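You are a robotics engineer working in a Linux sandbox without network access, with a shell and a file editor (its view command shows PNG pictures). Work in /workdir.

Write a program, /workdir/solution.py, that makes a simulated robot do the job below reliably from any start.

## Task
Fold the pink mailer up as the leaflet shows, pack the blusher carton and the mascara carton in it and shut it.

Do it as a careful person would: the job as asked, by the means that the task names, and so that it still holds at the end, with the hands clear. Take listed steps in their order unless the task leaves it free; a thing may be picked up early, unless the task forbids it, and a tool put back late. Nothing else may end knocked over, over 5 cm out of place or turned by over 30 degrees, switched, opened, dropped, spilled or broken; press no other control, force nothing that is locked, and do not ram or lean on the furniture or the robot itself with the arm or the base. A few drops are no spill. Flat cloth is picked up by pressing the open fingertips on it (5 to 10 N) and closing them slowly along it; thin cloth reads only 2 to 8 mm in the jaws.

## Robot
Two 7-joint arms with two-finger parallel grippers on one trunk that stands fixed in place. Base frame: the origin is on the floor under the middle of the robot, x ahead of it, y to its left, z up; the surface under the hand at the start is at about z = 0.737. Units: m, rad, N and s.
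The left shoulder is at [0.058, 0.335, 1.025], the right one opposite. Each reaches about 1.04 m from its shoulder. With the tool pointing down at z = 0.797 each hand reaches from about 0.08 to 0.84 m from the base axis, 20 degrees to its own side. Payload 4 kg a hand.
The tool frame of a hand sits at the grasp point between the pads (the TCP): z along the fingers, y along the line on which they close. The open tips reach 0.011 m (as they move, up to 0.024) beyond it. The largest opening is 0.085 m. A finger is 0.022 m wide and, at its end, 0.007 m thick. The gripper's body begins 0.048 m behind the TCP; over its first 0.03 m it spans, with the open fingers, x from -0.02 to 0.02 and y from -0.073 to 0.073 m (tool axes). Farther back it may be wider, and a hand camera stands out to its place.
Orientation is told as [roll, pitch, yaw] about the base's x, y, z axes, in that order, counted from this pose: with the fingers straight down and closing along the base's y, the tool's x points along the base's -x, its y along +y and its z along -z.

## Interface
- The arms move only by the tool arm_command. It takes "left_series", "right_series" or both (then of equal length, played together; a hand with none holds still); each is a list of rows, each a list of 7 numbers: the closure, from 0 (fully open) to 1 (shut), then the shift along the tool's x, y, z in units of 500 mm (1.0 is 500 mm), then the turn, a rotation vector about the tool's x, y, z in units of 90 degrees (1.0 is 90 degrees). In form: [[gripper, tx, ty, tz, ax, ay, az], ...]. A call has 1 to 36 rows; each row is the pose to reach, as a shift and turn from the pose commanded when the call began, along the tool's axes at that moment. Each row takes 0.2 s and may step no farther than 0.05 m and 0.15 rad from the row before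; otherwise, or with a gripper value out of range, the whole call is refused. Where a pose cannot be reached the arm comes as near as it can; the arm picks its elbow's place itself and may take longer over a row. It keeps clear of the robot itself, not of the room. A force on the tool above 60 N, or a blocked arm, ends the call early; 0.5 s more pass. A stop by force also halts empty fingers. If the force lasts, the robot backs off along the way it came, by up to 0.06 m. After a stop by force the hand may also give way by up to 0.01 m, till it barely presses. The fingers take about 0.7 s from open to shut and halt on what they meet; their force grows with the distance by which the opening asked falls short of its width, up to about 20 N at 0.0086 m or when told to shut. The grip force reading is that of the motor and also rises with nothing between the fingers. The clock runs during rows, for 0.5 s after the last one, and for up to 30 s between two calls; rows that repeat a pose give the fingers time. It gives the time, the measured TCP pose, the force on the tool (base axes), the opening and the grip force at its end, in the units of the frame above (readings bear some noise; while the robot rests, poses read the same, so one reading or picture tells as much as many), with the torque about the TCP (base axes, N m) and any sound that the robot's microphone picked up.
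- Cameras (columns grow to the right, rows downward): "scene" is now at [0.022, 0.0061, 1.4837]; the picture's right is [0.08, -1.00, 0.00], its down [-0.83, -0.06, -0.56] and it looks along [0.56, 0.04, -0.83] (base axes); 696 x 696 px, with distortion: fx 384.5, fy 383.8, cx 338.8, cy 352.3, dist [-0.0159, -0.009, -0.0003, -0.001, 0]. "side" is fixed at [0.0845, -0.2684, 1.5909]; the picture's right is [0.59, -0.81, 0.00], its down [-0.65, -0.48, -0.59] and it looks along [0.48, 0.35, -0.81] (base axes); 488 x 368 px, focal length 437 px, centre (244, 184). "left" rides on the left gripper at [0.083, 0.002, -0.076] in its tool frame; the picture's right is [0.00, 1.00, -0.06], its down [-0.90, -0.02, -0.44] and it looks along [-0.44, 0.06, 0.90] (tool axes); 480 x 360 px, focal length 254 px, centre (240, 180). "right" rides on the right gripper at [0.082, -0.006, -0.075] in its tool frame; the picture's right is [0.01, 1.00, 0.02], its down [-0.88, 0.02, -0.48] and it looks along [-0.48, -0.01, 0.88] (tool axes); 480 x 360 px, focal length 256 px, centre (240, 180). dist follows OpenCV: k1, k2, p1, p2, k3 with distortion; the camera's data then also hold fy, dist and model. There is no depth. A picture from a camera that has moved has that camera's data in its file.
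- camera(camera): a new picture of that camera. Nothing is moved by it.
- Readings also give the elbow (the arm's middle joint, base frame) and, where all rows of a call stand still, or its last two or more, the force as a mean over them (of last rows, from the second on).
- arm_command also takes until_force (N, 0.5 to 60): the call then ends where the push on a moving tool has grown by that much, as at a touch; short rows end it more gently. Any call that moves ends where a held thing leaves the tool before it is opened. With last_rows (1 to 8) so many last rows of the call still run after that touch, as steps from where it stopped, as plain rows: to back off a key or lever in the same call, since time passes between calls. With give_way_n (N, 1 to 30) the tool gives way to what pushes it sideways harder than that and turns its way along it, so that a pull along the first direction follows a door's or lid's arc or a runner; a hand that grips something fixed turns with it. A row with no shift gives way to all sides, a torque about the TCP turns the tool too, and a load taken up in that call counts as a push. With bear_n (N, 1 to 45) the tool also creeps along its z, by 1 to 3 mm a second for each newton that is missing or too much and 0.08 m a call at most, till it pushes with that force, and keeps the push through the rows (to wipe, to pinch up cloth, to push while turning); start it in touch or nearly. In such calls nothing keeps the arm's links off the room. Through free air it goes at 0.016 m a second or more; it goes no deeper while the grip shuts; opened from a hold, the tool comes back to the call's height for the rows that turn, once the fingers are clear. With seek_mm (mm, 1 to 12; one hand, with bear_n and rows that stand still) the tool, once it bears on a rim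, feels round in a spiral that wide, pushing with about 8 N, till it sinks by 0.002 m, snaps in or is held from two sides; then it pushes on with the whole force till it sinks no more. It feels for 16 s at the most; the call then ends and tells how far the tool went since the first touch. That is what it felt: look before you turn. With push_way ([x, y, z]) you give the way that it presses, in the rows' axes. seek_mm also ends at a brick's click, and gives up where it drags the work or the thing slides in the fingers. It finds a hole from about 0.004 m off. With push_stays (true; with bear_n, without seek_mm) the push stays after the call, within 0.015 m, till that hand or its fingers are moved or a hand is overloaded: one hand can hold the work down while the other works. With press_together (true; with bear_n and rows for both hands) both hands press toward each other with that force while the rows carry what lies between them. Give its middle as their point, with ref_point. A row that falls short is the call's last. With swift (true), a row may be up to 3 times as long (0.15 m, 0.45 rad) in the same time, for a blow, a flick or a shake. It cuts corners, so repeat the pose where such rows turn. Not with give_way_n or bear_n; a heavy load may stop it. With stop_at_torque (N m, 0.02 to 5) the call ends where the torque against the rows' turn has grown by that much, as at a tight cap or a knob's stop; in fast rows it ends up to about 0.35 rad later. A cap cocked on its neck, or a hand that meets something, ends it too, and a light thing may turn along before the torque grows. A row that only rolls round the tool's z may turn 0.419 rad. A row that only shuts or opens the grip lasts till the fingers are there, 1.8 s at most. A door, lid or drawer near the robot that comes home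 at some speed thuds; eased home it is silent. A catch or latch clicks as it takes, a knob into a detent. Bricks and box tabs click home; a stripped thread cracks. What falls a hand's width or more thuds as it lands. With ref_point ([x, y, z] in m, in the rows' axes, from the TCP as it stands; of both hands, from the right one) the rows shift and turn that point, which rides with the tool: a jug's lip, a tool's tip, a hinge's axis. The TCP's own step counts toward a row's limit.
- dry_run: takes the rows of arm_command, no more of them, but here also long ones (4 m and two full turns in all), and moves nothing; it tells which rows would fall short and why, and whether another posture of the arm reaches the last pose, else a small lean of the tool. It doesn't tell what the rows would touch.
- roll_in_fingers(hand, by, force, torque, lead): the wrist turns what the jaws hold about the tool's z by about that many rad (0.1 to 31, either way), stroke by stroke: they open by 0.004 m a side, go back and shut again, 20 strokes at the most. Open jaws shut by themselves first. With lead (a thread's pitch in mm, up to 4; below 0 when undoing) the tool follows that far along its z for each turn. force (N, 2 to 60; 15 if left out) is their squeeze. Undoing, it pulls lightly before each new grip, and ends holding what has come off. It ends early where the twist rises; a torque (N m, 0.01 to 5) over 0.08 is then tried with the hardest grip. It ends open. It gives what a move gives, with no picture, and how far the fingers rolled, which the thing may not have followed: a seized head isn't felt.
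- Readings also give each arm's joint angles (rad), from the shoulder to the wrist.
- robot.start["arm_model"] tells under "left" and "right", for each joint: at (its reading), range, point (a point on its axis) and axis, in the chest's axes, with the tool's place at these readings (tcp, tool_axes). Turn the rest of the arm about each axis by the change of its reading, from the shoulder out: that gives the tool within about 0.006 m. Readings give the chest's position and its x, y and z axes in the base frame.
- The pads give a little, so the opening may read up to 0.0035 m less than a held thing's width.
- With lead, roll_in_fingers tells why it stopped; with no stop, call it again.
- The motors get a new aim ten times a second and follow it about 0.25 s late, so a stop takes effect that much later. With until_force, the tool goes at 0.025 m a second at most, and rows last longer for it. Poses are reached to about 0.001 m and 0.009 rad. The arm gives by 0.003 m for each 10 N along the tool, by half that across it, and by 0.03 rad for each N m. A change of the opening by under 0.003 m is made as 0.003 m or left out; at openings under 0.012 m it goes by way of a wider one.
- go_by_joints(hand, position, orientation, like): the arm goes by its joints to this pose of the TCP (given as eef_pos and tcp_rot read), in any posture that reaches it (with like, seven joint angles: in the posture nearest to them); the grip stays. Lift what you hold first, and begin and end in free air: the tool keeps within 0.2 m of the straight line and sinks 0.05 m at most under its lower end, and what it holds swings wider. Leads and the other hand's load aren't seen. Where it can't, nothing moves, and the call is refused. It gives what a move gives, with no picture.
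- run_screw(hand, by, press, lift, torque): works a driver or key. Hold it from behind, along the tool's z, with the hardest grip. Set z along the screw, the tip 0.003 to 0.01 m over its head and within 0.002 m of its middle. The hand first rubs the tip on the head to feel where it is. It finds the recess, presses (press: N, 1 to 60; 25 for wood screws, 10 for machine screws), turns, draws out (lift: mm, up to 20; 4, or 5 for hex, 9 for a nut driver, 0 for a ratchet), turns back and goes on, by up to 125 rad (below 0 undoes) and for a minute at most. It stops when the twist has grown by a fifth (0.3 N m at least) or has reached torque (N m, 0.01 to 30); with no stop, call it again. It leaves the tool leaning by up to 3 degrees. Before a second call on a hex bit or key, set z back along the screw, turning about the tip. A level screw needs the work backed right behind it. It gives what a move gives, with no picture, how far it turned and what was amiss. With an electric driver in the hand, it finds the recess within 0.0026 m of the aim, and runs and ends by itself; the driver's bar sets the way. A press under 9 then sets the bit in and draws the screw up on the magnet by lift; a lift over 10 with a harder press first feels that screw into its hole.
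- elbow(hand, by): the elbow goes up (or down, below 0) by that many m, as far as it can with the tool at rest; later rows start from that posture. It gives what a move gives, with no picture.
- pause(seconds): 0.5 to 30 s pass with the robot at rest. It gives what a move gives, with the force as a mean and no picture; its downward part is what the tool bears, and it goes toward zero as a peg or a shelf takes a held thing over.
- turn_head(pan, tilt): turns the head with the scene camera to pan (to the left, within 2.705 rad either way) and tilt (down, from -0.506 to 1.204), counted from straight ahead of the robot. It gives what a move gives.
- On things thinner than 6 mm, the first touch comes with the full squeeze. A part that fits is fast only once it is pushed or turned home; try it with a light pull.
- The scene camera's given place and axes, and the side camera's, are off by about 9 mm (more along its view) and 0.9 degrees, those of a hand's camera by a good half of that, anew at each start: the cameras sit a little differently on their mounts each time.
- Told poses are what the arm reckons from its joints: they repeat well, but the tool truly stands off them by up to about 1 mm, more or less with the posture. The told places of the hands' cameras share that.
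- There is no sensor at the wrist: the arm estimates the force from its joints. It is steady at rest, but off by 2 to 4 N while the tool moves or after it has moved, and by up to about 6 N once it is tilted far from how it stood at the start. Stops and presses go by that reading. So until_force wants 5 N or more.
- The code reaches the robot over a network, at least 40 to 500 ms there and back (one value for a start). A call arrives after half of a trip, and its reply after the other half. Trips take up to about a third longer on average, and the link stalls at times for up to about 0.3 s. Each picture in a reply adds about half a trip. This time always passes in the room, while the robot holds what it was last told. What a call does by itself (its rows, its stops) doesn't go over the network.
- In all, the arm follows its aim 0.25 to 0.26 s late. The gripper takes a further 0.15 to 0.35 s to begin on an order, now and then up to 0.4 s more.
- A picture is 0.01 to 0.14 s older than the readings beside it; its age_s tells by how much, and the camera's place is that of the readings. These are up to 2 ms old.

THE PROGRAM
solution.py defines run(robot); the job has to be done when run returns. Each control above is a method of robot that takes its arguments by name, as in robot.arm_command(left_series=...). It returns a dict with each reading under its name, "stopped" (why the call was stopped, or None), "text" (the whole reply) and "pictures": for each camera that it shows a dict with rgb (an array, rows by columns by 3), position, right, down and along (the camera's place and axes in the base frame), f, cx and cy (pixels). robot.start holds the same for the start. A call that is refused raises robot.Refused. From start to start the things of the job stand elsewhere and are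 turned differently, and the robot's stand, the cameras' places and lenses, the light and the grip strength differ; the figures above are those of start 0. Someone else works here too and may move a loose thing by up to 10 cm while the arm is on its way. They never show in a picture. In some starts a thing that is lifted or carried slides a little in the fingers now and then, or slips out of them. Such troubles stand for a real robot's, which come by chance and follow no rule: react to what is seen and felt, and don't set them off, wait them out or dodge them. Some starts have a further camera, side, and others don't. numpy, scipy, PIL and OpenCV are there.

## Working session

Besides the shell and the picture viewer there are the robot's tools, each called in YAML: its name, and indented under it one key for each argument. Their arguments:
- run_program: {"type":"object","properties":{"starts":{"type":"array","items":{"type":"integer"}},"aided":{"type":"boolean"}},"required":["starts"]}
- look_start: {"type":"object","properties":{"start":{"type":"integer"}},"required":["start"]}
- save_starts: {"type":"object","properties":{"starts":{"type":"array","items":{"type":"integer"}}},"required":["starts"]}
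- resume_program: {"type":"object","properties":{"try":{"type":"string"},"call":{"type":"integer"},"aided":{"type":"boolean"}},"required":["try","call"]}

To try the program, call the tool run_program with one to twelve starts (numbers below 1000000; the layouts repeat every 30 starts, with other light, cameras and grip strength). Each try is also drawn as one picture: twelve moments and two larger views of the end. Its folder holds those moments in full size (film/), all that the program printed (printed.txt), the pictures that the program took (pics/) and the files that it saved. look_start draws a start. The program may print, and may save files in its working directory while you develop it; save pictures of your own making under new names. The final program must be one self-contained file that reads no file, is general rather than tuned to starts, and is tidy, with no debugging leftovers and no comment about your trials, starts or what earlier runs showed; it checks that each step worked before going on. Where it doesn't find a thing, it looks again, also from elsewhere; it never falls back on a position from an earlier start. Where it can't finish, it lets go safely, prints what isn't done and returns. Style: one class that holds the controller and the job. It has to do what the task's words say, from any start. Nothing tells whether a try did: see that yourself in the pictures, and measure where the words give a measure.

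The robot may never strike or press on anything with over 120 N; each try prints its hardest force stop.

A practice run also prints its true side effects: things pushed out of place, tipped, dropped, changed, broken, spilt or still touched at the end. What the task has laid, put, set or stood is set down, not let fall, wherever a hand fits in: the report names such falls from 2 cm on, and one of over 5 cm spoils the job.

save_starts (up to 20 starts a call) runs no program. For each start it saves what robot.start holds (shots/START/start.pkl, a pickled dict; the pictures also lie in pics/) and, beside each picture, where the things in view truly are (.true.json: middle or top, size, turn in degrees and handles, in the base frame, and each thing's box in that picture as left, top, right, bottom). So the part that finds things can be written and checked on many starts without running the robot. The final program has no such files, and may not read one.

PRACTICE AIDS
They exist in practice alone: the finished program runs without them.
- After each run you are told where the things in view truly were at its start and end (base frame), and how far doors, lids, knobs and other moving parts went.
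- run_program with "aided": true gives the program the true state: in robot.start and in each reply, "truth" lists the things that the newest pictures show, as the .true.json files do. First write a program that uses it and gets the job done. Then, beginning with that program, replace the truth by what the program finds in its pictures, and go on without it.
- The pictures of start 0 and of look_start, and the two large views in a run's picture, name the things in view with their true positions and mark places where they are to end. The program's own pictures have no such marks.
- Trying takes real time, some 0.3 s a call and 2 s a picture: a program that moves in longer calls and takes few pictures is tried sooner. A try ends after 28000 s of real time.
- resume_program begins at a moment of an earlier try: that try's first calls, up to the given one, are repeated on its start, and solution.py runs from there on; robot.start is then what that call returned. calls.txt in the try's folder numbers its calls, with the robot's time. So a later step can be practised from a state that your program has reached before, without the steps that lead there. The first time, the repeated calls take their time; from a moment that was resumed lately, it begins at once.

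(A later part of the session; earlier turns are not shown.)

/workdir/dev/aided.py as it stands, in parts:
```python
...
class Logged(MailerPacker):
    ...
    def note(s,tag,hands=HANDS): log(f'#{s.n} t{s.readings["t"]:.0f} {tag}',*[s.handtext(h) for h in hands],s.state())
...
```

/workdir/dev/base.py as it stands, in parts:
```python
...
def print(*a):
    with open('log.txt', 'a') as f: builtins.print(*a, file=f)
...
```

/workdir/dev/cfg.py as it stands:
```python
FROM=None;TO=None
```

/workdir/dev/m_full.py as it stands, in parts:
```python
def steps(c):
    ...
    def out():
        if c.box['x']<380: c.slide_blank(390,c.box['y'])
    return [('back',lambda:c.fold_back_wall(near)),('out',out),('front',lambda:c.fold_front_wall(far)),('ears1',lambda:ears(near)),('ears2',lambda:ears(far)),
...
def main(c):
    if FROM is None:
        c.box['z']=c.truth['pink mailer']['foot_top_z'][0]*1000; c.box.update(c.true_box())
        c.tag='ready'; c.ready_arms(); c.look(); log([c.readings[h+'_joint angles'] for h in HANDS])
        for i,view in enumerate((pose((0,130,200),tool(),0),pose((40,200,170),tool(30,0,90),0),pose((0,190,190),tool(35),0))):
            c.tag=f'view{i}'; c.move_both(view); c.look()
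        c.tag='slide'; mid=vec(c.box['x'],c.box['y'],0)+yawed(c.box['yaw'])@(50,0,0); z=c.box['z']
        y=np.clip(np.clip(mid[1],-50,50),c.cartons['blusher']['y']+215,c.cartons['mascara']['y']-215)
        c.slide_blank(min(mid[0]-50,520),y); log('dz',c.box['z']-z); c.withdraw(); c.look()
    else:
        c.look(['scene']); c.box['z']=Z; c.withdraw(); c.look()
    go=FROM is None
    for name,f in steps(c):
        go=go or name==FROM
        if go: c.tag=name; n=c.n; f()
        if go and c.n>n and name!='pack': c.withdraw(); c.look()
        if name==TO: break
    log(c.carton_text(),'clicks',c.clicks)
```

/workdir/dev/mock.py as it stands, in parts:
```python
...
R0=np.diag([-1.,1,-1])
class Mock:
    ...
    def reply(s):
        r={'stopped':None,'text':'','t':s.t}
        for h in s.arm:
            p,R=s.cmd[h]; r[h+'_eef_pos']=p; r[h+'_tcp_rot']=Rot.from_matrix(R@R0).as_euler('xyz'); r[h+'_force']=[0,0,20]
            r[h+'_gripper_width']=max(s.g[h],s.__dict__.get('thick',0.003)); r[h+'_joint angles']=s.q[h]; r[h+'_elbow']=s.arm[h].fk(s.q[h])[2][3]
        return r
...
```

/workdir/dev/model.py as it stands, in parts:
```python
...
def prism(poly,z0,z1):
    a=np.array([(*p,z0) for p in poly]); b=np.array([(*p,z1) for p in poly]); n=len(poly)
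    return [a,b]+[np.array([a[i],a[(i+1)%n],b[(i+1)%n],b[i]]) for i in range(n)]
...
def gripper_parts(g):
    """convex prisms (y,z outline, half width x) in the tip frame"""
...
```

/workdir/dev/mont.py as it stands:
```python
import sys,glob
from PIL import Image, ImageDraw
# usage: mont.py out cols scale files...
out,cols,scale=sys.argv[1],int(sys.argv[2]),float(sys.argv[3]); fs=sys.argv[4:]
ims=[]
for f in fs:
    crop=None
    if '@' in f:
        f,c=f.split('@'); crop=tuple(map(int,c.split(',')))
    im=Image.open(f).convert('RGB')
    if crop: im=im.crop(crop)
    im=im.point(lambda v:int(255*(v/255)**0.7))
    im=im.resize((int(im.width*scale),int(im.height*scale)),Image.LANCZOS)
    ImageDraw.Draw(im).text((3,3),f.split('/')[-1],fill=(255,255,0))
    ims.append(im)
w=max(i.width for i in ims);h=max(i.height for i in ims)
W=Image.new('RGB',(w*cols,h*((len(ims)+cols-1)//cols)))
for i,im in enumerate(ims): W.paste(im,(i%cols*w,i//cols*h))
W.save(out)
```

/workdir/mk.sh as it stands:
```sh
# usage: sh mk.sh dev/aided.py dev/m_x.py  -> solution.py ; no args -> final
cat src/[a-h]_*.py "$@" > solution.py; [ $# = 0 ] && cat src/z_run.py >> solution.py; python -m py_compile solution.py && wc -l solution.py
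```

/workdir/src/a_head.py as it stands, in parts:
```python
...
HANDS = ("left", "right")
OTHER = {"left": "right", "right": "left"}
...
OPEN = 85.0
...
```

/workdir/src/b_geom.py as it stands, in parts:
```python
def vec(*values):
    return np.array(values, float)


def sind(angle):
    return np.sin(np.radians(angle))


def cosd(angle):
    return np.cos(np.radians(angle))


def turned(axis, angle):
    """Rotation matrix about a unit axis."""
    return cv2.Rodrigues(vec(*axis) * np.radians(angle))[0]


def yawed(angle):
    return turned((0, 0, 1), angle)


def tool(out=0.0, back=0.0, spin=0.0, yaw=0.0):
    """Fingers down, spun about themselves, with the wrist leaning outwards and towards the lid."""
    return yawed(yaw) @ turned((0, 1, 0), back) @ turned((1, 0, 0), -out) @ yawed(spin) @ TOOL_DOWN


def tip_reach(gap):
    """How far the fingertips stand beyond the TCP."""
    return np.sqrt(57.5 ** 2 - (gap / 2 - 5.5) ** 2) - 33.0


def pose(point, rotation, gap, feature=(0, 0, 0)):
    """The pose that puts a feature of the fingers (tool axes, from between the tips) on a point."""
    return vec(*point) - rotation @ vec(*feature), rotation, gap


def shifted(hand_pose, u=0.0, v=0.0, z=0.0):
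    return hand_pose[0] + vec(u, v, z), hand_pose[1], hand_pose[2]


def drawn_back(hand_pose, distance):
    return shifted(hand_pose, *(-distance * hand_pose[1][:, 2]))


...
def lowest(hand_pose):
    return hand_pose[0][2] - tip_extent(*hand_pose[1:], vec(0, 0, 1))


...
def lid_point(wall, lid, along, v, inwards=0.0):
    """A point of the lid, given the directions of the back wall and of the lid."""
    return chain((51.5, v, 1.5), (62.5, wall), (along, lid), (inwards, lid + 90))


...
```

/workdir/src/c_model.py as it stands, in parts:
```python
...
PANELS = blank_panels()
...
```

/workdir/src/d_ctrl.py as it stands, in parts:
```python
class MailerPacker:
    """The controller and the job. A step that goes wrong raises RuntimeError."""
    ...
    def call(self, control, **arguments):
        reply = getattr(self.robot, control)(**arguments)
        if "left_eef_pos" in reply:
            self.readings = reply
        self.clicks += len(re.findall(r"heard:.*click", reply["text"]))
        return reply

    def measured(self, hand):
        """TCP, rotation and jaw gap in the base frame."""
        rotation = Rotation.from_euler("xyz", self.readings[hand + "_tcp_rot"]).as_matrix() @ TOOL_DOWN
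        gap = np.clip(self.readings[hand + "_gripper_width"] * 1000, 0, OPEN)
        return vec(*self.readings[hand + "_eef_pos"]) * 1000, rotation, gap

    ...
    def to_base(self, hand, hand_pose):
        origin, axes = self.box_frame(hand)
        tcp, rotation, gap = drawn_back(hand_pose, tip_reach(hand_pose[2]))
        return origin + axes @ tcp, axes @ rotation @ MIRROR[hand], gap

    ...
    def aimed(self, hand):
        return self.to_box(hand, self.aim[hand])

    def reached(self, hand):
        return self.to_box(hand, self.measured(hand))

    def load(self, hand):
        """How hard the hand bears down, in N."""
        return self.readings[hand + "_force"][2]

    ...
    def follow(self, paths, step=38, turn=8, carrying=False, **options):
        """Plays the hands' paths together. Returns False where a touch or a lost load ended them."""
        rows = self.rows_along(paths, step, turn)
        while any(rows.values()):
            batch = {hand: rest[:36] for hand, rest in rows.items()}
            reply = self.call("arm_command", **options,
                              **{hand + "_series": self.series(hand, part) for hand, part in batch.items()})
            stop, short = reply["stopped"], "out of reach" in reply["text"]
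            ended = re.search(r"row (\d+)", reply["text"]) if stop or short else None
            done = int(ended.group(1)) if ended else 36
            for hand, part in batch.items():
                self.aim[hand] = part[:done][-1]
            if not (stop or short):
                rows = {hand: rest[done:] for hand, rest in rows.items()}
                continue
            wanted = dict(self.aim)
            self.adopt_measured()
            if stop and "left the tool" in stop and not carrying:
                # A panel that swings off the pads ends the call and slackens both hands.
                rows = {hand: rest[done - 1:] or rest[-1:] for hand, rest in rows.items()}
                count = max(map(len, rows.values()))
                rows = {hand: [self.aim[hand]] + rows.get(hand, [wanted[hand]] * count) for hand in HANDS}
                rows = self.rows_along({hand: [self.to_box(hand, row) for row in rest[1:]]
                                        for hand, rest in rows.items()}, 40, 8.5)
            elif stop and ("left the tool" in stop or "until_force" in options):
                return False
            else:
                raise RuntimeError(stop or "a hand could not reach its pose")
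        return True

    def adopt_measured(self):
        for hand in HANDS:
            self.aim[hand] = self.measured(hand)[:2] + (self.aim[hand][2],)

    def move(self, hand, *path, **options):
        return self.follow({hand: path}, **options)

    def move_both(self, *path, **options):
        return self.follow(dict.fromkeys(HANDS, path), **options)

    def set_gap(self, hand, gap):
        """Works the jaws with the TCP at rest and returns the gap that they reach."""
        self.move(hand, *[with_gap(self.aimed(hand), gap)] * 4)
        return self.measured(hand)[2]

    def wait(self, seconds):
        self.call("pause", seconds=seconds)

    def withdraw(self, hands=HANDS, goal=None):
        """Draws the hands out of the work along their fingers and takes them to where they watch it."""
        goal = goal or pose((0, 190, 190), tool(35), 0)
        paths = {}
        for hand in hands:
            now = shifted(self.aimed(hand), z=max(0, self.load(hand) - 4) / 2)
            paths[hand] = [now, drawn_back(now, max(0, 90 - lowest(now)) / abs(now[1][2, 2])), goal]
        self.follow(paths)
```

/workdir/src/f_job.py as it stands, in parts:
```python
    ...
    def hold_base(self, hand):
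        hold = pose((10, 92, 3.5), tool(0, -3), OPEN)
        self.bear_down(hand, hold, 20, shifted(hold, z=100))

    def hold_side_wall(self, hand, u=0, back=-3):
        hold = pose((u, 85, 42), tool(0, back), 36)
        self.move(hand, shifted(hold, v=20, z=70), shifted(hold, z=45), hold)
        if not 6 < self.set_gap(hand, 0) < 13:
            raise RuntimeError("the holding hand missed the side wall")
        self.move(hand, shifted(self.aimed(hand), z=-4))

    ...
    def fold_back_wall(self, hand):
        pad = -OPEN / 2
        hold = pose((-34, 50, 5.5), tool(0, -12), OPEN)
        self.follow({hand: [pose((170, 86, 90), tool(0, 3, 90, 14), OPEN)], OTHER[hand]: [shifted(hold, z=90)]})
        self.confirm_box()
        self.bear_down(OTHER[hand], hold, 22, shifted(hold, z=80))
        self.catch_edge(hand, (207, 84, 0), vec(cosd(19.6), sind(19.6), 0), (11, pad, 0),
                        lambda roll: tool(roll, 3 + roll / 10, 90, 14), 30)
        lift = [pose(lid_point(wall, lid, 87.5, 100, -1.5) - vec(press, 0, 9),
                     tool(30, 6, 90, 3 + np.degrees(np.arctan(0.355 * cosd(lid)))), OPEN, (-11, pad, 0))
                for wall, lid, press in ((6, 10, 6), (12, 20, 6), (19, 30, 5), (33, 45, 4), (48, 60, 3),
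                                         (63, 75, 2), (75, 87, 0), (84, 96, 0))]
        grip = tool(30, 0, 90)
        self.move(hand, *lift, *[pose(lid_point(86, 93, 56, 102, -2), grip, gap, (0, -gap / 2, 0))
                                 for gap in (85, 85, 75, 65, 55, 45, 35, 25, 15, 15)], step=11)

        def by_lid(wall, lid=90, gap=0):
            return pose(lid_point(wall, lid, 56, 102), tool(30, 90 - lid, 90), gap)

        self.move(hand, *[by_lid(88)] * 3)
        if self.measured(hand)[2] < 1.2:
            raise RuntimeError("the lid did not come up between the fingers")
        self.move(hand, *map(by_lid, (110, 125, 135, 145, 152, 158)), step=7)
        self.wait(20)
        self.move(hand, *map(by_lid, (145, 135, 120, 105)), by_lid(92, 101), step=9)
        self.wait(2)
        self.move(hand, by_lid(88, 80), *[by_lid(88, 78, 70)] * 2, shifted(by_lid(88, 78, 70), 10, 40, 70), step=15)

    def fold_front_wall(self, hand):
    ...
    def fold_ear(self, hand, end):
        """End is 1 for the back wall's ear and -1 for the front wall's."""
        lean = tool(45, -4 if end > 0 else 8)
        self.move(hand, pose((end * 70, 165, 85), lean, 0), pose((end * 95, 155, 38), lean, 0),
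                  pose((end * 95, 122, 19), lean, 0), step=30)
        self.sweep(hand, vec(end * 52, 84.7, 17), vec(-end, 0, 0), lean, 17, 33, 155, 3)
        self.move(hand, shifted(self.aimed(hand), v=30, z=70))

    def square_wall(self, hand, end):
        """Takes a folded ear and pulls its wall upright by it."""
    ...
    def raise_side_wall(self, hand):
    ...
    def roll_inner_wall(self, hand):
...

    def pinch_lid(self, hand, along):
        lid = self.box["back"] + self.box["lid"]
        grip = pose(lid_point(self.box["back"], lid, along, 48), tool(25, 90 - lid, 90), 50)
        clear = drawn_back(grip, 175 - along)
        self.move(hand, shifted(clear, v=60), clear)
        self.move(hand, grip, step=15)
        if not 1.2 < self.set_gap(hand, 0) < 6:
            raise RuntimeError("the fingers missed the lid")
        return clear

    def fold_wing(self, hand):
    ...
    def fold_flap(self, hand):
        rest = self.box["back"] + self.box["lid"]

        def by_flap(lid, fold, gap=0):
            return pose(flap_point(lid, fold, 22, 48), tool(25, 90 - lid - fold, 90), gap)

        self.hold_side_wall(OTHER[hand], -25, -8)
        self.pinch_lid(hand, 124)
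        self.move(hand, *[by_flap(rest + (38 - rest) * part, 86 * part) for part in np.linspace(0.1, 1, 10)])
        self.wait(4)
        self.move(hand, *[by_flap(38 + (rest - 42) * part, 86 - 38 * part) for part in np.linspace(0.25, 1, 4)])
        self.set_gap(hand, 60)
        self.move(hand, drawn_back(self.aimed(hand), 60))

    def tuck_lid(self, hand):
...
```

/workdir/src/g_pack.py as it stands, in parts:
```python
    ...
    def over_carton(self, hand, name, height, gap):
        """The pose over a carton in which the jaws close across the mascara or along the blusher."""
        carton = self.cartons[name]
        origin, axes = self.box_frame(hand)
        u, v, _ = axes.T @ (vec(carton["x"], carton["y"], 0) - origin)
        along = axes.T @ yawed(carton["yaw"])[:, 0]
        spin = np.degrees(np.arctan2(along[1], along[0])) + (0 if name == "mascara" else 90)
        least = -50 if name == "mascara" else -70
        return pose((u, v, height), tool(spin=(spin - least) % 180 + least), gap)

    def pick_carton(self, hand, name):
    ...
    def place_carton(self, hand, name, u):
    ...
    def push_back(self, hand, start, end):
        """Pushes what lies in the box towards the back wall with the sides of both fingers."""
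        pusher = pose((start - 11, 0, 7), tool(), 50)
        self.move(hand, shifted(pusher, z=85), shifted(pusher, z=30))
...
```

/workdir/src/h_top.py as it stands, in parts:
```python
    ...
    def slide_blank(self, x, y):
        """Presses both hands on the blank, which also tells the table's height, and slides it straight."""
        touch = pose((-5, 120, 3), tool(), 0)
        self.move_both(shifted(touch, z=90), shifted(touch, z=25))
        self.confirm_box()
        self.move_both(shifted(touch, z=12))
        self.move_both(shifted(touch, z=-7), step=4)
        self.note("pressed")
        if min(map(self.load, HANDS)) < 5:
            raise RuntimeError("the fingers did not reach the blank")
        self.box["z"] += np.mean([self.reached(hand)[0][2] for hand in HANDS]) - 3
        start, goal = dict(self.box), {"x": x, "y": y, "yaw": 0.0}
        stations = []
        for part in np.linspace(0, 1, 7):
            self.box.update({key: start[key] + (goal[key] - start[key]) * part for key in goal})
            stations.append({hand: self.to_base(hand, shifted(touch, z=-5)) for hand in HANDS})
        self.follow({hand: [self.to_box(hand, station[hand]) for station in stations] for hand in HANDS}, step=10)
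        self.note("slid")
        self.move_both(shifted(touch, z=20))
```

View /workdir/v/a.png

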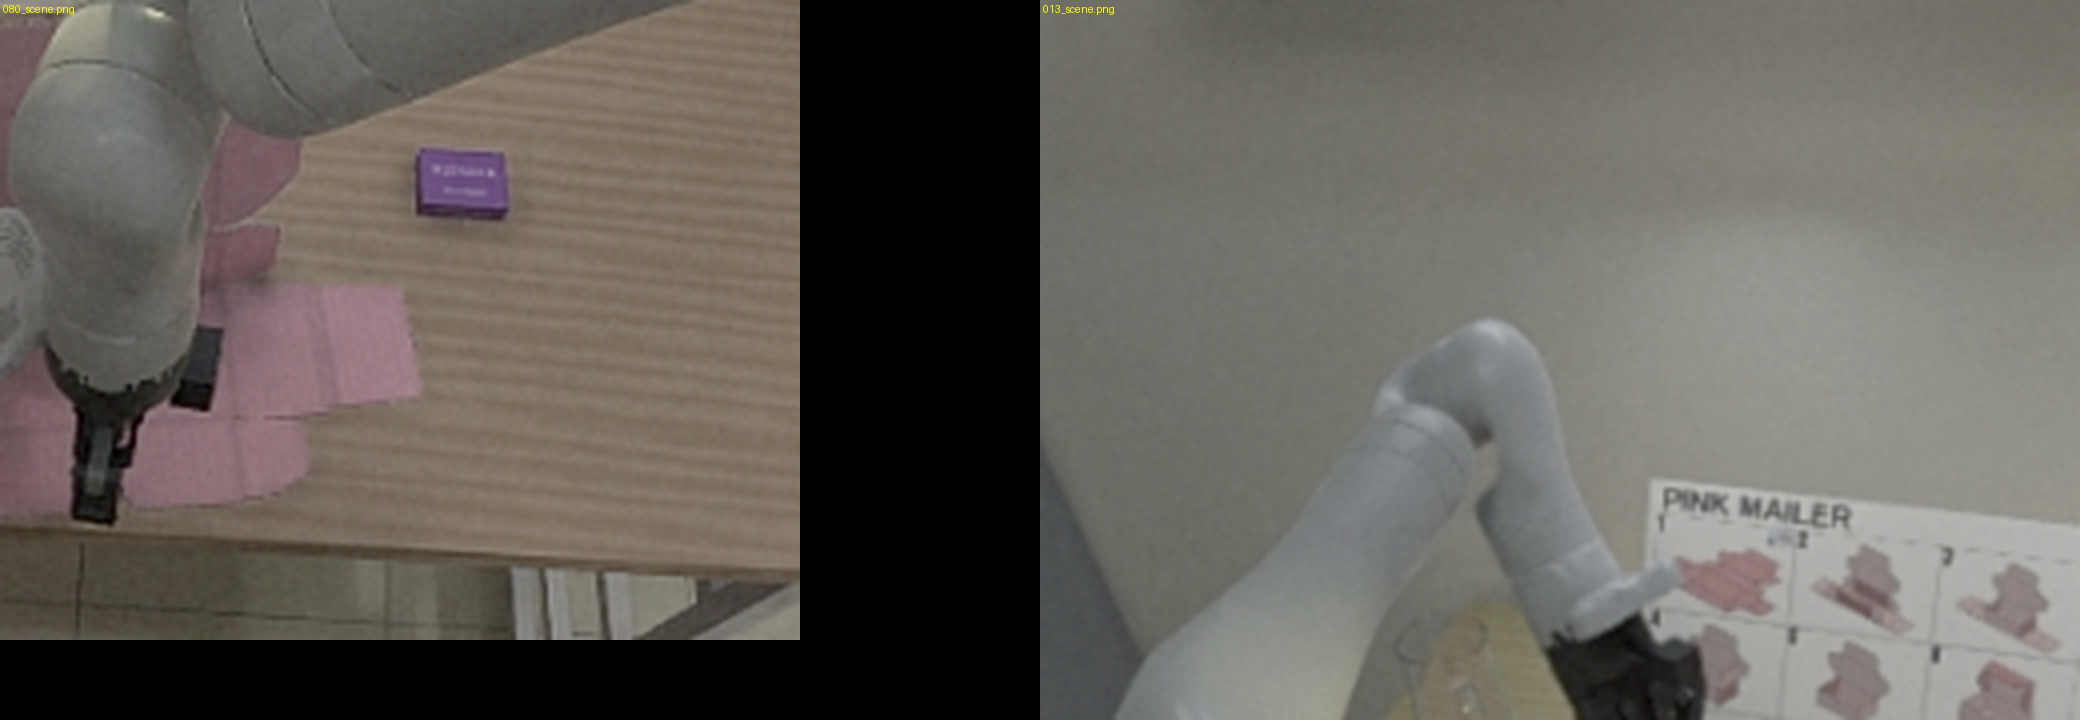

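```bash
cd /workdir && python dev/mont.py v/a.png 2 2.4 runs/033_start16/pics/013_scene.png@110,170,510,400 runs/033_start8/pics/013_scene.png@170,230,570,460 runs/033_start13/pics/013_scene.png@180,200,580,430  runs/033_start2/pics/013_scene.png@170,260,570,490
```

```text
(no output)
```

View /workdir/v/a.png

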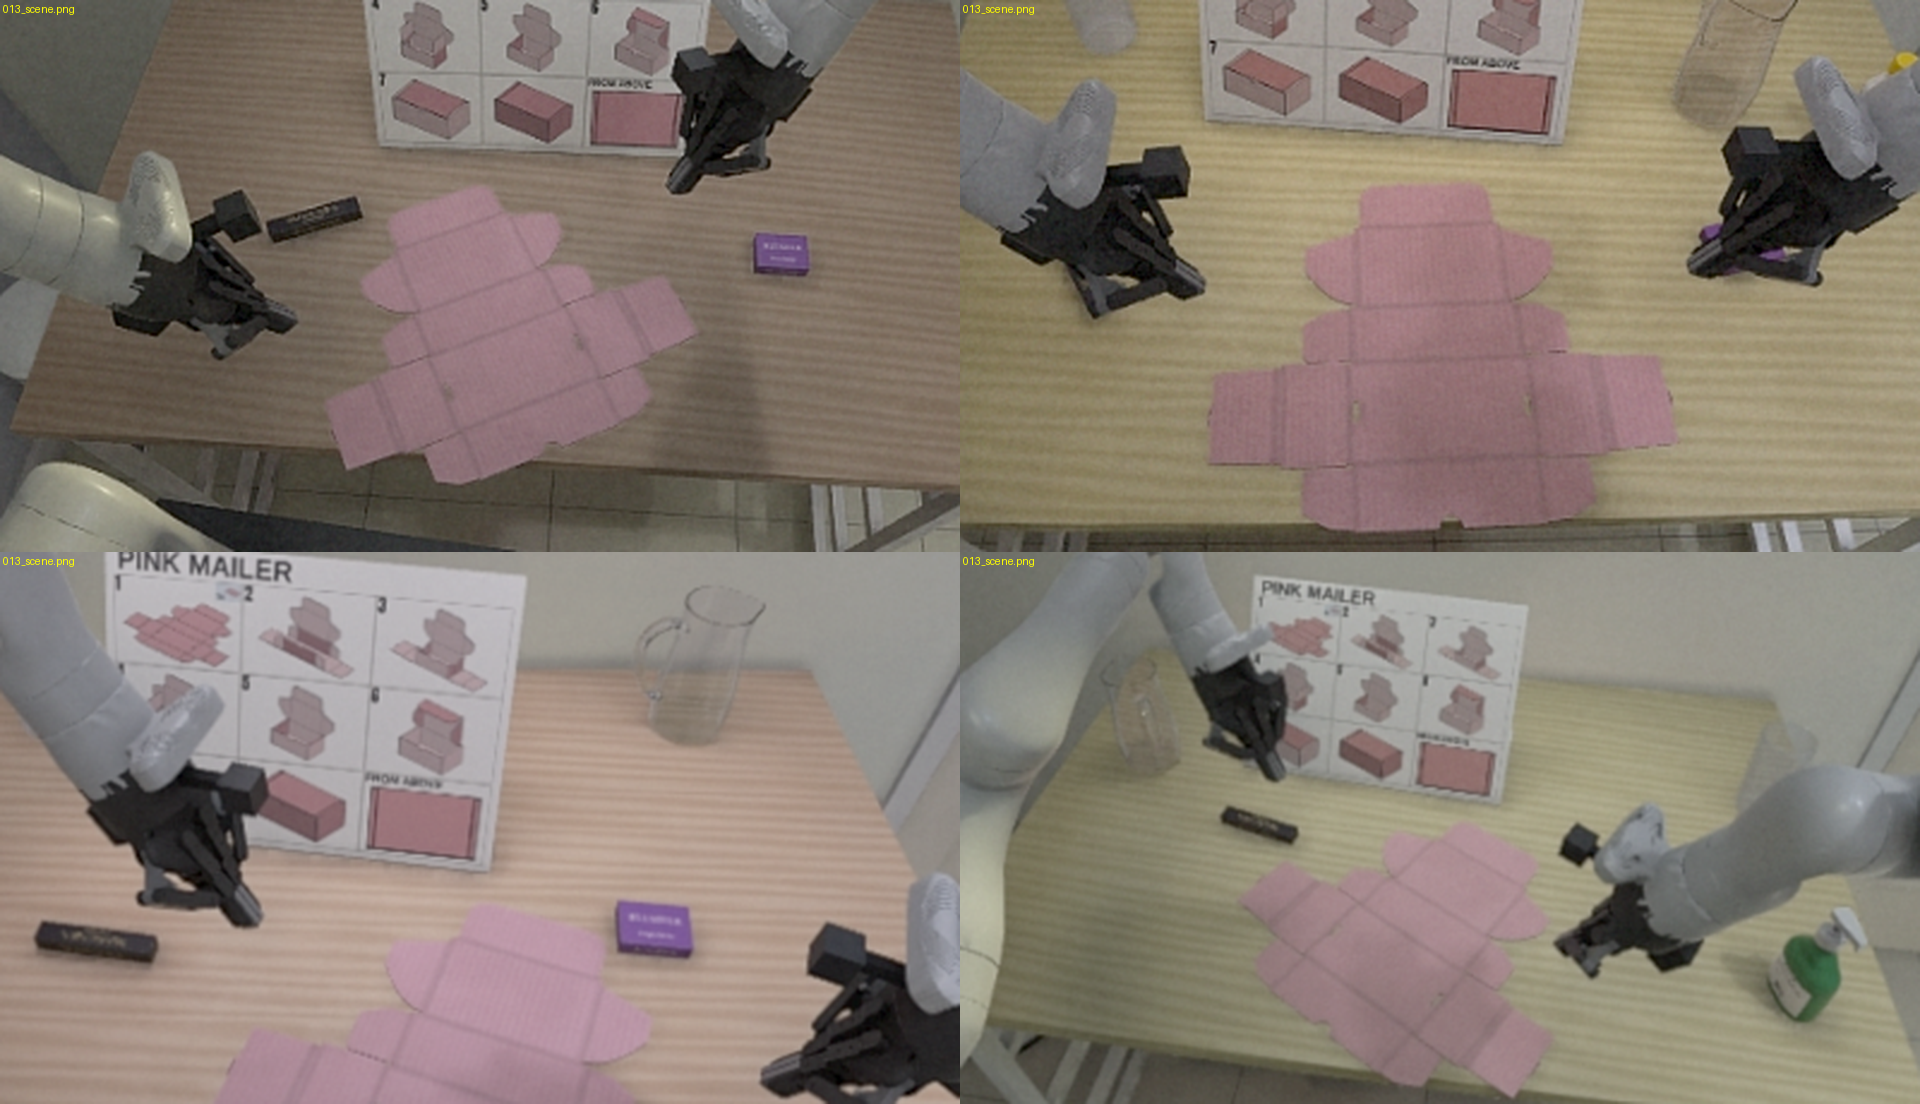

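```bash
cd /workdir && cat > dev/coll.py <<'EOF'
"""Reach and clearance of the job's steps on the mock."""
import sys,glob; sys.path.insert(0,'/workdir/dev')
from mock import *
from model import gripper_parts, prism
from scipy.spatial import ConvexHull
from functools import lru_cache
exec(''.join(open(f).read() for f in sorted(glob.glob('/workdir/src/[a-h]_*.py'))))
MailerPacker.confirm_box=lambda s,*a:None; MailerPacker.note=lambda s,*a:None; MailerPacker.look_at_carton=lambda s,*a:None; MailerPacker.look=lambda s,*a,**k:None
PN=['pad','follower','link','coupler']*2+['body','wrist','camera','plug','bulge']
@lru_cache(None)
def hulls(g):
    parts=gripper_parts(g); t=-tip_reach(g)
    parts[9]=prism([(46*cosd(a),46*sind(a)) for a in range(0,360,30)],t-125,t-350)
    parts[8]=prism([(37*cosd(a),37*sind(a)) for a in range(0,360,30)],t-85,t-125)+[np.array([(x,y,t-65) for x in (-25,25) for y in (-25,25)])]
    for x0,x1,y,z0,z1 in ((-58,-35,17,-108,-134),(40,80,45,-138,-168)): parts.append(prism([(x0,-y),(x1,-y),(x1,y),(x0,y)],t+z0,t+z1))
    V=[np.vstack(p) for p in parts]
    return [ConvexHull(v).equations for v in V],np.vstack([v[ConvexHull(v).vertices] for v in V])
def frames_of(b):
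    T={}
    for k,(par,p,ax,_) in PANELS.items():
        if par is None: T[k]=np.eye(3),np.zeros(3); continue
        R=turned(ax,b[k]); Rp,tp=T[par]; T[k]=Rp@R,Rp@(p-R@p)+tp
    return T
@lru_cache(None)
def grid(k):
    o=PANELS[k][3]; pts=[a+(b-a)*t for a,b in zip(o,np.roll(o,-1,0)) for t in np.arange(0,1,5/max(5,np.linalg.norm(b-a)))]
    pts+=[(u,v) for u in np.arange(o[:,0].min(),o[:,0].max(),7) for v in np.arange(o[:,1].min(),o[:,1].max(),7) if cv2.pointPolygonTest(o.astype(np.float32),(u,v),False)>0]
    return np.c_[np.array(pts),np.full(len(pts),1.5)]
def clearance(c,m,tag,skip,box,limit=6):
    T=frames_of(box); ks=[k for k in PANELS if k!='base' and abs(T[k][0][2,2])<0.98 or 'top' in k and box[k]]
    out={}; last={}
    for t,h,p,R,g,q in m.trace:
        if t!=tag: continue
        g=int(round(g*1000)); A=yawed(box['yaw']); tip=A.T@(p*1000+R[:,2]*tip_reach(g)-(box['x'],box['y'],box['z'])); R=A.T@R; H,V=hulls(g)
        W=V@R.T+tip; out['maxu']=max(out.get('maxu',0),W[W[:,2]<260,0].max(initial=0)); out['maxv']=max(out.get('maxv',0),abs(W[W[:,2]<200,1]).max(initial=0))
        for k in ks:
            if any(s in h+':'+k for s in skip): continue
            Q=(grid(k)@T[k][0].T+T[k][1]-tip)@R
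            for n,E in zip(PN,H):
                d=(Q@E[:,:3].T+E[:,3]).max(1).min()-1.5
                key=f'{h[0]}.{n}/{k}'
                if d<min(limit,out.get(key,(99,))[0]): out[key]=(d,tip)
    return ' '.join(f"{k}={v:.0f}" if k[:3]=='max' else f"\n     {k}:{v[0]:.0f}@{v[1].round().astype(int).tolist()}" for k,v in out.items())
def trial(x,y,yaw=0,lid=-20,only=None,coll=False,lid2=-33):
    m=Mock(0); c=MailerPacker(m); c.box.update(x=x,y=y,yaw=yaw,z=745); n='left'; f='right'
    c.cartons={'mascara':dict(x=x+150,y=300,yaw=40,length=120,width=24,height=18),'blusher':dict(x=x+170,y=-300,yaw=20,length=74,width=57,height=17)}
    exec(open('/workdir/dev/coll_steps.py').read(),env:=dict(globals(),c=c,m=m,n=n,f=f,lid=lid,lid2=lid2))
    for k in HANDS:
        p,R,g=c.to_base(k,pose((0,190,190),tool(35),0))
        c.call('go_by_joints',hand=k,position=p/1000,orientation=Rot.from_matrix(R@R0).as_euler('xyz'),like=[-0.8,0.7,-1.3,1.9,0.6,0.7,2.3])
    c.adopt_measured()
    for name,fn,skip,after in env['STEPS']:
        if not only or name in only:
            m.tag=name; fn(); m.tag=name+'>'; c.withdraw()
            if coll: print(name,clearance(c,m,name,skip,c.box),'| out',clearance(c,m,name+'>',[],dict(c.box,**after)))
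        c.box.update(after)
    return f"{x,y,yaw,lid} t={m.t:.0f} "+' '.join(f"{t}/{h[0]}:{e*1000:.0f}j{at}" for (t,h),(e,at) in m.err.items())
EOF
cat > dev/coll_steps.py <<'EOF'
def ears(h): c.hold_base(OTHER[h]); c.fold_ear(h,-1); c.fold_ear(h,1)
def sq(h): c.hold_base(OTHER[h]); c.square_wall(h,1); c.square_wall(h,-1)
def thick(t,fn,*a):
    m.thick=t; fn(*a); m.thick=0.003
def side(h,hold): thick(0.009,hold,OTHER[h]); c.raise_side_wall(h); c.roll_inner_wall(h)
def flap(h):
    o=c.set_gap; c.set_gap=lambda hh,g:(o(hh,g),3 if hh==h else 9)[1]; c.fold_flap(h); c.set_gap=o
def masc(): c.pick_carton('left','mascara'); c.place_carton('left','mascara',0); c.push_back('left',-17,22)
def blush(): c.pick_carton('right','blusher'); c.place_carton('right','blusher',-11)
def done(h): return {h+' outer':90,h+' top':90,h+' inner':90,'front':89,'back':89}
STEPS=[('back',lambda:c.fold_back_wall(n),[],dict(back=86,lid=lid)),
('front',lambda:c.fold_front_wall(f),[],dict(front=84)),
('ears1',lambda:ears(n),[f'{n}:{n} front ear',f'{n}:{n} back ear'],{n+' front ear':90,n+' back ear':90}),
('ears2',lambda:ears(f),[f'{f}:{f} front ear',f'{f}:{f} back ear'],{f+' front ear':90,f+' back ear':90}),
('sq',lambda:sq(n),[f'{n}:{n} front ear',f'{n}:{n} back ear'],{}),
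('side1',lambda:side(f,c.hold_base),[f'{f}:{f} front ear',f'{f}:{f} back ear'],done(f)),
('side2',lambda:side(n,c.hold_side_wall),['ear',f'{f}:{f}'],done(n)),
('wing1',lambda:c.fold_wing(n),[f'{n}:{n} wing',f'{f}:lid',f'{f}:flap'],{n+' wing':93}),
('wing2',lambda:c.fold_wing(f),[f'{f}:{f} wing',f'{n}:lid',f'{n}:flap'],{f+' wing':93}),
('flap',lambda:flap(n),[f'{f}:{f} {k}' for k in ('o','i','t','f','b')]+[f'{n}:lid',f'{n}:flap',f'{n}:left wing',f'{n}:right wing'],dict(flap=50,lid=lid2)),
('masc',lambda:thick(0.024,masc),[],{}),('blush',lambda:thick(0.074,blush),[],{}),
('tuck',lambda:c.tuck_lid(n),[f'{f}:{f} {k}' for k in ('o','i','t','f','b')]+[f'{n}:lid',f'{n}:flap',f'{n}:left wing',f'{n}:right wing'],dict(flap=90,lid=90))]
EOF
cat > /tmp/t.py <<'EOF'
import sys; sys.path.insert(0,'/workdir/dev')
from coll import *
print(trial(430,20,coll=True))
for x in (450,480,500,520):
  for y in (0,50):
    for lid in (-20,-26,-33): print(trial(x,y,0,lid,['wing1','wing2','flap']))
EOF
python /tmp/t.py
```

```text
back maxu=247 maxv=279 | out maxu=159 maxv=226
front maxu=77 maxv=204 
     l.plug/left wing:-2@[27, 32, -2] 
     l.plug/lid:4@[27, 32, -6] 
     l.link/back:6@[27, 32, -6] | out maxu=77 maxv=252 
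     l.plug/left wing:0@[27, 32, 2]
ears1 maxu=147 maxv=333 | out maxu=80 maxv=311
ears2 maxu=147 maxv=333 | out maxu=80 maxv=311
sq maxu=71 maxv=229 | out maxu=62 maxv=229
side1 maxu=102 maxv=290 | out maxu=62 maxv=229
side2 maxu=102 maxv=290 | out maxu=58 maxv=220 
     r.pad/right front ear:-2@[0, -85, 45] 
     r.pad/right back ear:-2@[0, -85, 45] 
     r.pad/right outer:-4@[0, -85, 45] 
     r.follower/right outer:2@[0, -85, 45] 
     r.pad/right top:-5@[0, -85, 45] 
     r.follower/right top:2@[0, -85, 45] 
     r.pad/right inner:-5@[0, -85, 45] 
     r.follower/right inner:2@[0, -85, 45]
wing1 maxu=200 maxv=313 | out maxu=179 maxv=283
wing2 maxu=200 maxv=313 | out maxu=179 maxv=283
flap maxu=198 maxv=210 
     r.link/front:6@[-25, -85, 37] | out maxu=98 maxv=211 
     r.pad/right front ear:-2@[-25, -85, 45] 
     r.follower/right front ear:5@[-25, -85, 45] 
     r.pad/right outer:-4@[-25, -85, 45] 
     r.follower/right outer:2@[-25, -85, 45] 
     r.pad/right top:-5@[-25, -85, 45] 
     r.follower/right top:2@[-25, -85, 45] 
     r.pad/right inner:-5@[-25, -85, 45] 
     r.follower/right inner:2@[-25, -85, 45]
masc maxu=205 maxv=341 
     l.coupler/front:2@[0, 0, 10] 
     l.coupler/back:2@[0, 0, 10] 
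     l.coupler/lid:2@[0, 0, 10] 
     l.follower/front:3@[0, 0, 10] 
     l.follower/back:4@[0, 0, 16] 
     l.follower/lid:4@[0, 0, 16] 
     l.link/front:3@[-28, 0, 7] | out maxu=61 maxv=196
blush maxu=244 maxv=380 | out maxu=51 maxv=196
tuck maxu=217 maxv=252 
     l.pad/front:5@[-15, -8, 77] | out maxu=25 maxv=216
(430, 20, 0, -20) t=477 
(450, 0, 0, -20) t=85 
(450, 0, 0, -26) t=86 
(450, 0, 0, -33) t=86 wing1/r:6j6 wing1>/r:8j6 wing2/l:6j6 wing2>/l:8j6 flap/l:6j6
(450, 50, 0, -20) t=85 
(450, 50, 0, -26) t=86 
(450, 50, 0, -33) t=86 wing1/r:7j6 wing1>/r:7j6 wing2/l:9j6 wing2>/l:12j6 flap/l:6j6
(480, 0, 0, -20) t=85 
(480, 0, 0, -26) t=86 
(480, 0, 0, -33) t=86 wing1/r:25j6 wing1>/r:27j6 wing2/l:25j6 wing2>/l:27j6 flap/l:26j6
(480, 50, 0, -20) t=85 
(480, 50, 0, -26) t=86 
(480, 50, 0, -33) t=86 wing1/r:27j46 wing1>/r:26j6 wing2/l:28j6 wing2>/l:30j6 flap/l:25j6
(500, 0, 0, -20) t=85 
(500, 0, 0, -26) t=86 wing1/r:6j6 wing1>/r:8j6 wing2/l:6j6 wing2>/l:8j6 flap/l:8j46
(500, 0, 0, -33) t=86 wing1/r:37j6 wing1>/r:39j6 wing2/l:37j6 wing2>/l:39j6 flap/l:39j46
(500, 50, 0, -20) t=85 
(500, 50, 0, -26) t=86 wing1/r:42j46 wing1>/r:43j46 wing2/l:8j6 wing2>/l:11j6 flap/l:6j6
(500, 50, 0, -33) t=86 wing1/r:55j46 wing1>/r:58j46 wing2/l:41j6 wing2>/l:42j6 flap/l:39j6
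(520, 0, 0, -20) t=85 
(520, 0, 0, -26) t=86 wing1/r:19j6 wing1>/r:21j6 wing2/l:19j6 wing2>/l:21j6 flap/l:22j46
(520, 0, 0, -33) t=86 wing1/r:51j6 wing1>/r:52j6 wing2/l:51j6 wing2>/l:52j6 flap/l:53j46
(520, 50, 0, -20) t=85 
(520, 50, 0, -26) t=86 wing1/r:34j46 wing1>/r:36j46 wing2/l:21j6 wing2>/l:23j6 flap/l:19j6
(520, 50, 0, -33) t=86 wing1/r:58j46 wing1>/r:60j46 wing2/l:53j6 wing2>/l:55j6 flap/l:52j6
```

```bash
cd /workdir && python - <<'EOF'
p='/workdir/src/f_job.py'; s=open(p).read()
s=s.replace('''        self.move(hand, *map(by_lid, (145, 135, 120, 105)), by_lid(92, 101), step=9)
        self.wait(2)
        self.move(hand, by_lid(88, 80), *[by_lid(88, 78, 70)] * 2, shifted(by_lid(88, 78, 70), 10, 40, 70), step=15)
''','''        self.move(hand, *map(by_lid, (145, 135, 120, 105)), step=9)
        self.move(hand, *[by_lid(100, 80, 80)] * 2, shifted(by_lid(100, 80, 80), 10, 40, 70), step=15)
''').replace("tool(30, 90 - lid, 90), gap)\n\n        self.move(hand, *[by_lid(88)]","grip, gap)\n\n        self.move(hand, *[by_lid(88)]").replace("tool(0, -12), OPEN)","tool(0, -14), OPEN)")
s=s.replace('''    def pinch_lid(self''','''    def raise_lid(self, hand):
        """Pushes the lid up from behind so that it rests nearly upright, where the hands reach it."""
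        def behind(lid):
            return pose(lid_point(90, lid, 135, 30, -1.5), tool(12, 0, 90), 62, (0, 31, 0))

        start = behind(self.box["back"] + self.box["lid"] - 8)
        self.hold_side_wall(OTHER[hand], -20, -8)
        self.move(hand, shifted(start, 0, 110, 70), shifted(start, z=65), start)
        self.move(hand, *map(behind, (70, 82, 93)), step=12)
        self.wait(2)
        self.move(hand, behind(80), behind(68), shifted(behind(68), z=55), shifted(behind(68), 0, 110, 60), step=20)

    def pinch_lid(self''').replace("self.hold_side_wall(OTHER[hand], -25, -8)","self.hold_side_wall(OTHER[hand], -20, -8)").replace("tool(12, 0, 90), 62, (0, 31, 0))","tool(12, 0, 90), 62, (0, -31, 0))")
open(p,'w').write(s)
p='/workdir/src/d_ctrl.py'; s=open(p).read()
s=s.replace('''        goal = goal or pose((0, 190, 190), tool(35), 0)
        paths = {}
        for hand in hands:
''','''        goal = goal or pose((0, 190, 190), tool(35), 0)
        paths = {}
        for hand in hands:
            if self.measured(hand)[2] > self.aim[hand][2] + 2.2:
                self.set_gap(hand, min(OPEN, self.measured(hand)[2] + 25))
''').replace('''            paths[hand] = [now, drawn_back(now, max(0, 90 - lowest(now)) / abs(now[1][2, 2])), goal]''','''            paths[hand] = [now, drawn_back(now, max(0, 90 - lowest(now)) / abs(now[1][2, 2])), goal]''')
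old=s[s.index("            if not (stop or short):"):s.index("            wanted = dict")]
s=s.replace(old,'''            if not stop and (not short or all(map(self.is_near_aim, batch))):
                rows = {hand: rest[done:] for hand, rest in rows.items()}
                if short:
                    self.adopt_measured(hand for hand in batch if hand + " hand out of reach" in reply["text"])
                continue
''').replace('''    def adopt_measured(self):
        for hand in HANDS:''','''    def is_near_aim(self, hand):
        return np.linalg.norm(self.reached(hand)[0] - self.aimed(hand)[0]) < 12

    def adopt_measured(self, hands=HANDS):
        for hand in hands:''')
open(p,'w').write(s)
p='/workdir/src/h_top.py'; s=open(p).read()
s=s.replace("touch = pose((-5, 120, 3), tool(), 0)",'touch = pose((-5, 120, 3), tool(spin=abs(self.box["yaw"])), 0)')
s=s.replace('''        self.note("slid")
''','''        self.follow({hand: [shifted(self.aimed(hand), *(self.aimed(hand)[0] - self.reached(hand)[0])[:2] * 1.5)]
                     for hand in HANDS})
        self.note("slid")
''').replace("        self.move_both(shifted(touch, z=20))","        self.move_both(shifted(touch, z=-4), shifted(touch, z=20))")
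open(p,'w').write(s)
EOF
python - <<'EOF'
import pickle
h=pickle.load(open('/workdir/runs/033_start2/hist.pkl','rb')); print(h[15]['text'][:900]); print([j['range'] for j in h[0]['arm_model']['left']['joints']] if 'joints' in h[0]['arm_model']['left'] else h[0]['arm_model']['left'])
EOF
sed -i "s/^('wing1'/('raise',lambda:thick(0.009,c.raise_lid,n),[f'{f}:{f} {k}' for k in 'oitfb'],dict(lid=-13)),\n('wing1'/" dev/coll_steps.py
cat > /tmp/t.py <<'EOF'
import sys; sys.path.insert(0,'/workdir/dev')
from coll import *
print(trial(430,20,0,-31,['front','raise','wing1','wing2','flap'],coll=True))
for x,y,yaw in ((380,0,0),(380,50,6),(380,50,-6),(400,50,8),(400,50,-8),(520,50,0),(520,50,6),(520,50,-6),(520,0,6),(500,50,-8)): print(trial(x,y,yaw,-33))
m=Mock(0); A=m.arm['left']
for p in ((480,200),(480,400),(600,200),(600,400),(750,200),(750,350)):
    ok=[]
    for sp in (-20,-40,-60,-80):
        q=np.array([-0.8,0.7,-1.3,1.9,0.6,0.7,2.3])
        for t in np.linspace(0,1,8): q,e=A.ik(q,vec(*p,770)/1000,tool(spin=sp*t),it=30)
        ok.append(round(e*1000))
    print(p,ok)
EOF
python /tmp/t.py
```

```text
t: 32.2
left_eef_pos: [0.6495, 0.2722, 0.9431]
left_tcp_rot: [-0.598, 0.068, -0.414]
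left_force: [0.2, 0.9, 0.7]
left_torque: [0.06, -0.11, 0.18]
left_gripper_width: 0.0
left_gripper_force: 25.2
left_joint angles: [-0.332, 1.454, -2.08, 0.571, 1.299, 2.049, 3.061]
left_elbow: [0.45, 0.48, 1.0789]
left hand out of reach, approached as far as the arm can: row 12 (row 12: joint 6, 7 at its end (1 is at the shoulder); short by 0.003 m and 0.14 rad)
right_eef_pos: [0.439, -0.0774, 0.9451]
right_tcp_rot: [0.611, -0.009, -0.541]
right_force: [-1.7, 0.3, 0.6]
right_torque: [-0.12, -0.11, -0.25]
right_gripper_width: 0.0
right_gripper_force: 24.6
right_joint angles: [-0.531, 0.482, -1.159, 2.166, 0.548, 0.251, 1.648]
right_elbow: [0.2189, -0.434, 1.4]
left joints allow a turn about the tool's z of: [0.0, -6.283]
right joints allow a turn about the tool's z of: [6.283, -2.094]
chest position: [0.0,
{'at': [-0.25587, 0.26756, -0.49009, 1.48981, 0.12601, 1.41668, 2.90493], 'range': [[-3.05433, 3.05433], [-2.19911, 2.19911], [-3.05433, 3.05433], [0.03491, 2.53073], [-3.05433, 3.05433], [-2.04204, 2.04204], [-3.05433, 3.05433]], 'point': [[0.06, 0.33, -0.1284], [0.0586, 0.3352, 0.0], [0.1108, 0.3554, 0.2029], [0.1633, 0.3633, 0.4066], [0.362, 0.3084, 0.3752], [0.4636, 0.2835, 0.3588], [0.4634, 0.2833, 0.1914]], 'axis': [[0.0, 0.0, -1.0], [-0.2531, 0.9675, 0.0], [0.2557, 0.0669, 0.9644], [0.2159, 0.9684, -0.1244], [0.9599, -0.2339, -0.1545], [0.2367, 0.9716, -0.0003], [-0.001, -0.0001, -1.0]], 'slides': [False, False, False, False, False, False, False], 'tcp': [0.4632, 0.2833, 0.0493], 'tool_axes': [[-1.0, 0.0022, 0.001], [0.0022, 1.0, -0.0001], [-0.001, -0.0001, -1.0]]}
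front maxu=77 maxv=276 
     l.plug/left wing:3@[27, 32, -6] 
     l.link/back:6@[27, 32, -6] | out maxu=77 maxv=256 
     l.camera/front:2@[27, 32, -5] 
     l.link/back:5@[27, 32, -5] 
     l.camera/left front ear:0@[27, 32, -5] 
     l.plug/left wing:3@[27, 32, -5]
raise maxu=170 maxv=210 
     l.pad/flap:-4@[98, 30, 172] 
     l.follower/flap:-3@[98, 30, 172] | out maxu=111 maxv=217 
     r.pad/right outer:4@[-20, -85, 37] 
     r.pad/right top:4@[-20, -85, 37] 
     r.pad/right inner:4@[-20, -85, 37]
wing1 maxu=169 maxv=286 | out maxu=130 maxv=286
wing2 maxu=169 maxv=286 | out maxu=130 maxv=286
flap maxu=171 maxv=210 | out maxu=76 maxv=223 
     r.pad/right front ear:5@[-20, -85, 37] 
     r.pad/right outer:3@[-20, -85, 37] 
     r.pad/right top:2@[-20, -85, 37] 
     r.follower/right top:6@[-20, -85, 37] 
     r.pad/right inner:2@[-20, -85, 37] 
     r.follower/right inner:6@[-20, -85, 37]
(430, 20, 0, -31) t=163 
(380, 0, 0, -33) t=518 
(380, 50, 6, -33) t=519 ears1/l:1j4
(380, 50, -6, -33) t=519 ears2/r:13j47
(400, 50, 8, -33) t=518 
(400, 50, -8, -33) t=518 ears2/r:8j47
(520, 50, 0, -33) t=518 
(520, 50, 6, -33) t=519 
(520, 50, -6, -33) t=519 
(520, 0, 6, -33) t=519 
(500, 50, -8, -33) t=518 
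(480, 200) [0, 0, 0, 14]
(480, 400) [0, 0, 41, 85]
(600, 200) [0, 0, 23, 150]
(600, 400) [0, 16, 130, 260]
(750, 200) [0, 38, 159, 263]
(750, 350) [14, 94, 204, 290]
```

```bash
cd /workdir && python - <<'EOF'
p='/workdir/src/f_job.py'; s=open(p).read()
s=s.replace("pose(lid_point(90, lid, 135, 30, -1.5), tool(12, 0, 90), 62, (0, -31, 0))","pose(lid_point(90, lid, 157, 30, -1.5), tool(12, 0, 90), 62, (0, -31, -20))").replace('self.box["lid"] - 8)','self.box["lid"] - 7)')
open(p,'w').write(s)
p='/workdir/src/g_pack.py'; s=open(p).read()
s=s.replace('''        least = -50 if name == "mascara" else -70\n''','').replace("(spin - least) % 180 + least","(spin + 14) % 180 - 14")
open(p,'w').write(s)
EOF
sed -i "s/if c.box\['x'\]<380: c.slide_blank(390,c.box\['y'\])/if c.box['x']<385 or abs(c.box['yaw'])>5: c.slide_blank(max(c.box['x'],395),c.box['y'])/; s/c.tag=f'view{i}'; c.move_both/c.tag=f'view{i}'; c.box['yaw']=0; c.move_both/; s/; log(\[c.readings.*$//" dev/m_full.py; sh mk.sh dev/aided.py dev/m_full.py dev/cfg.py
```

```text
686 solution.py
```

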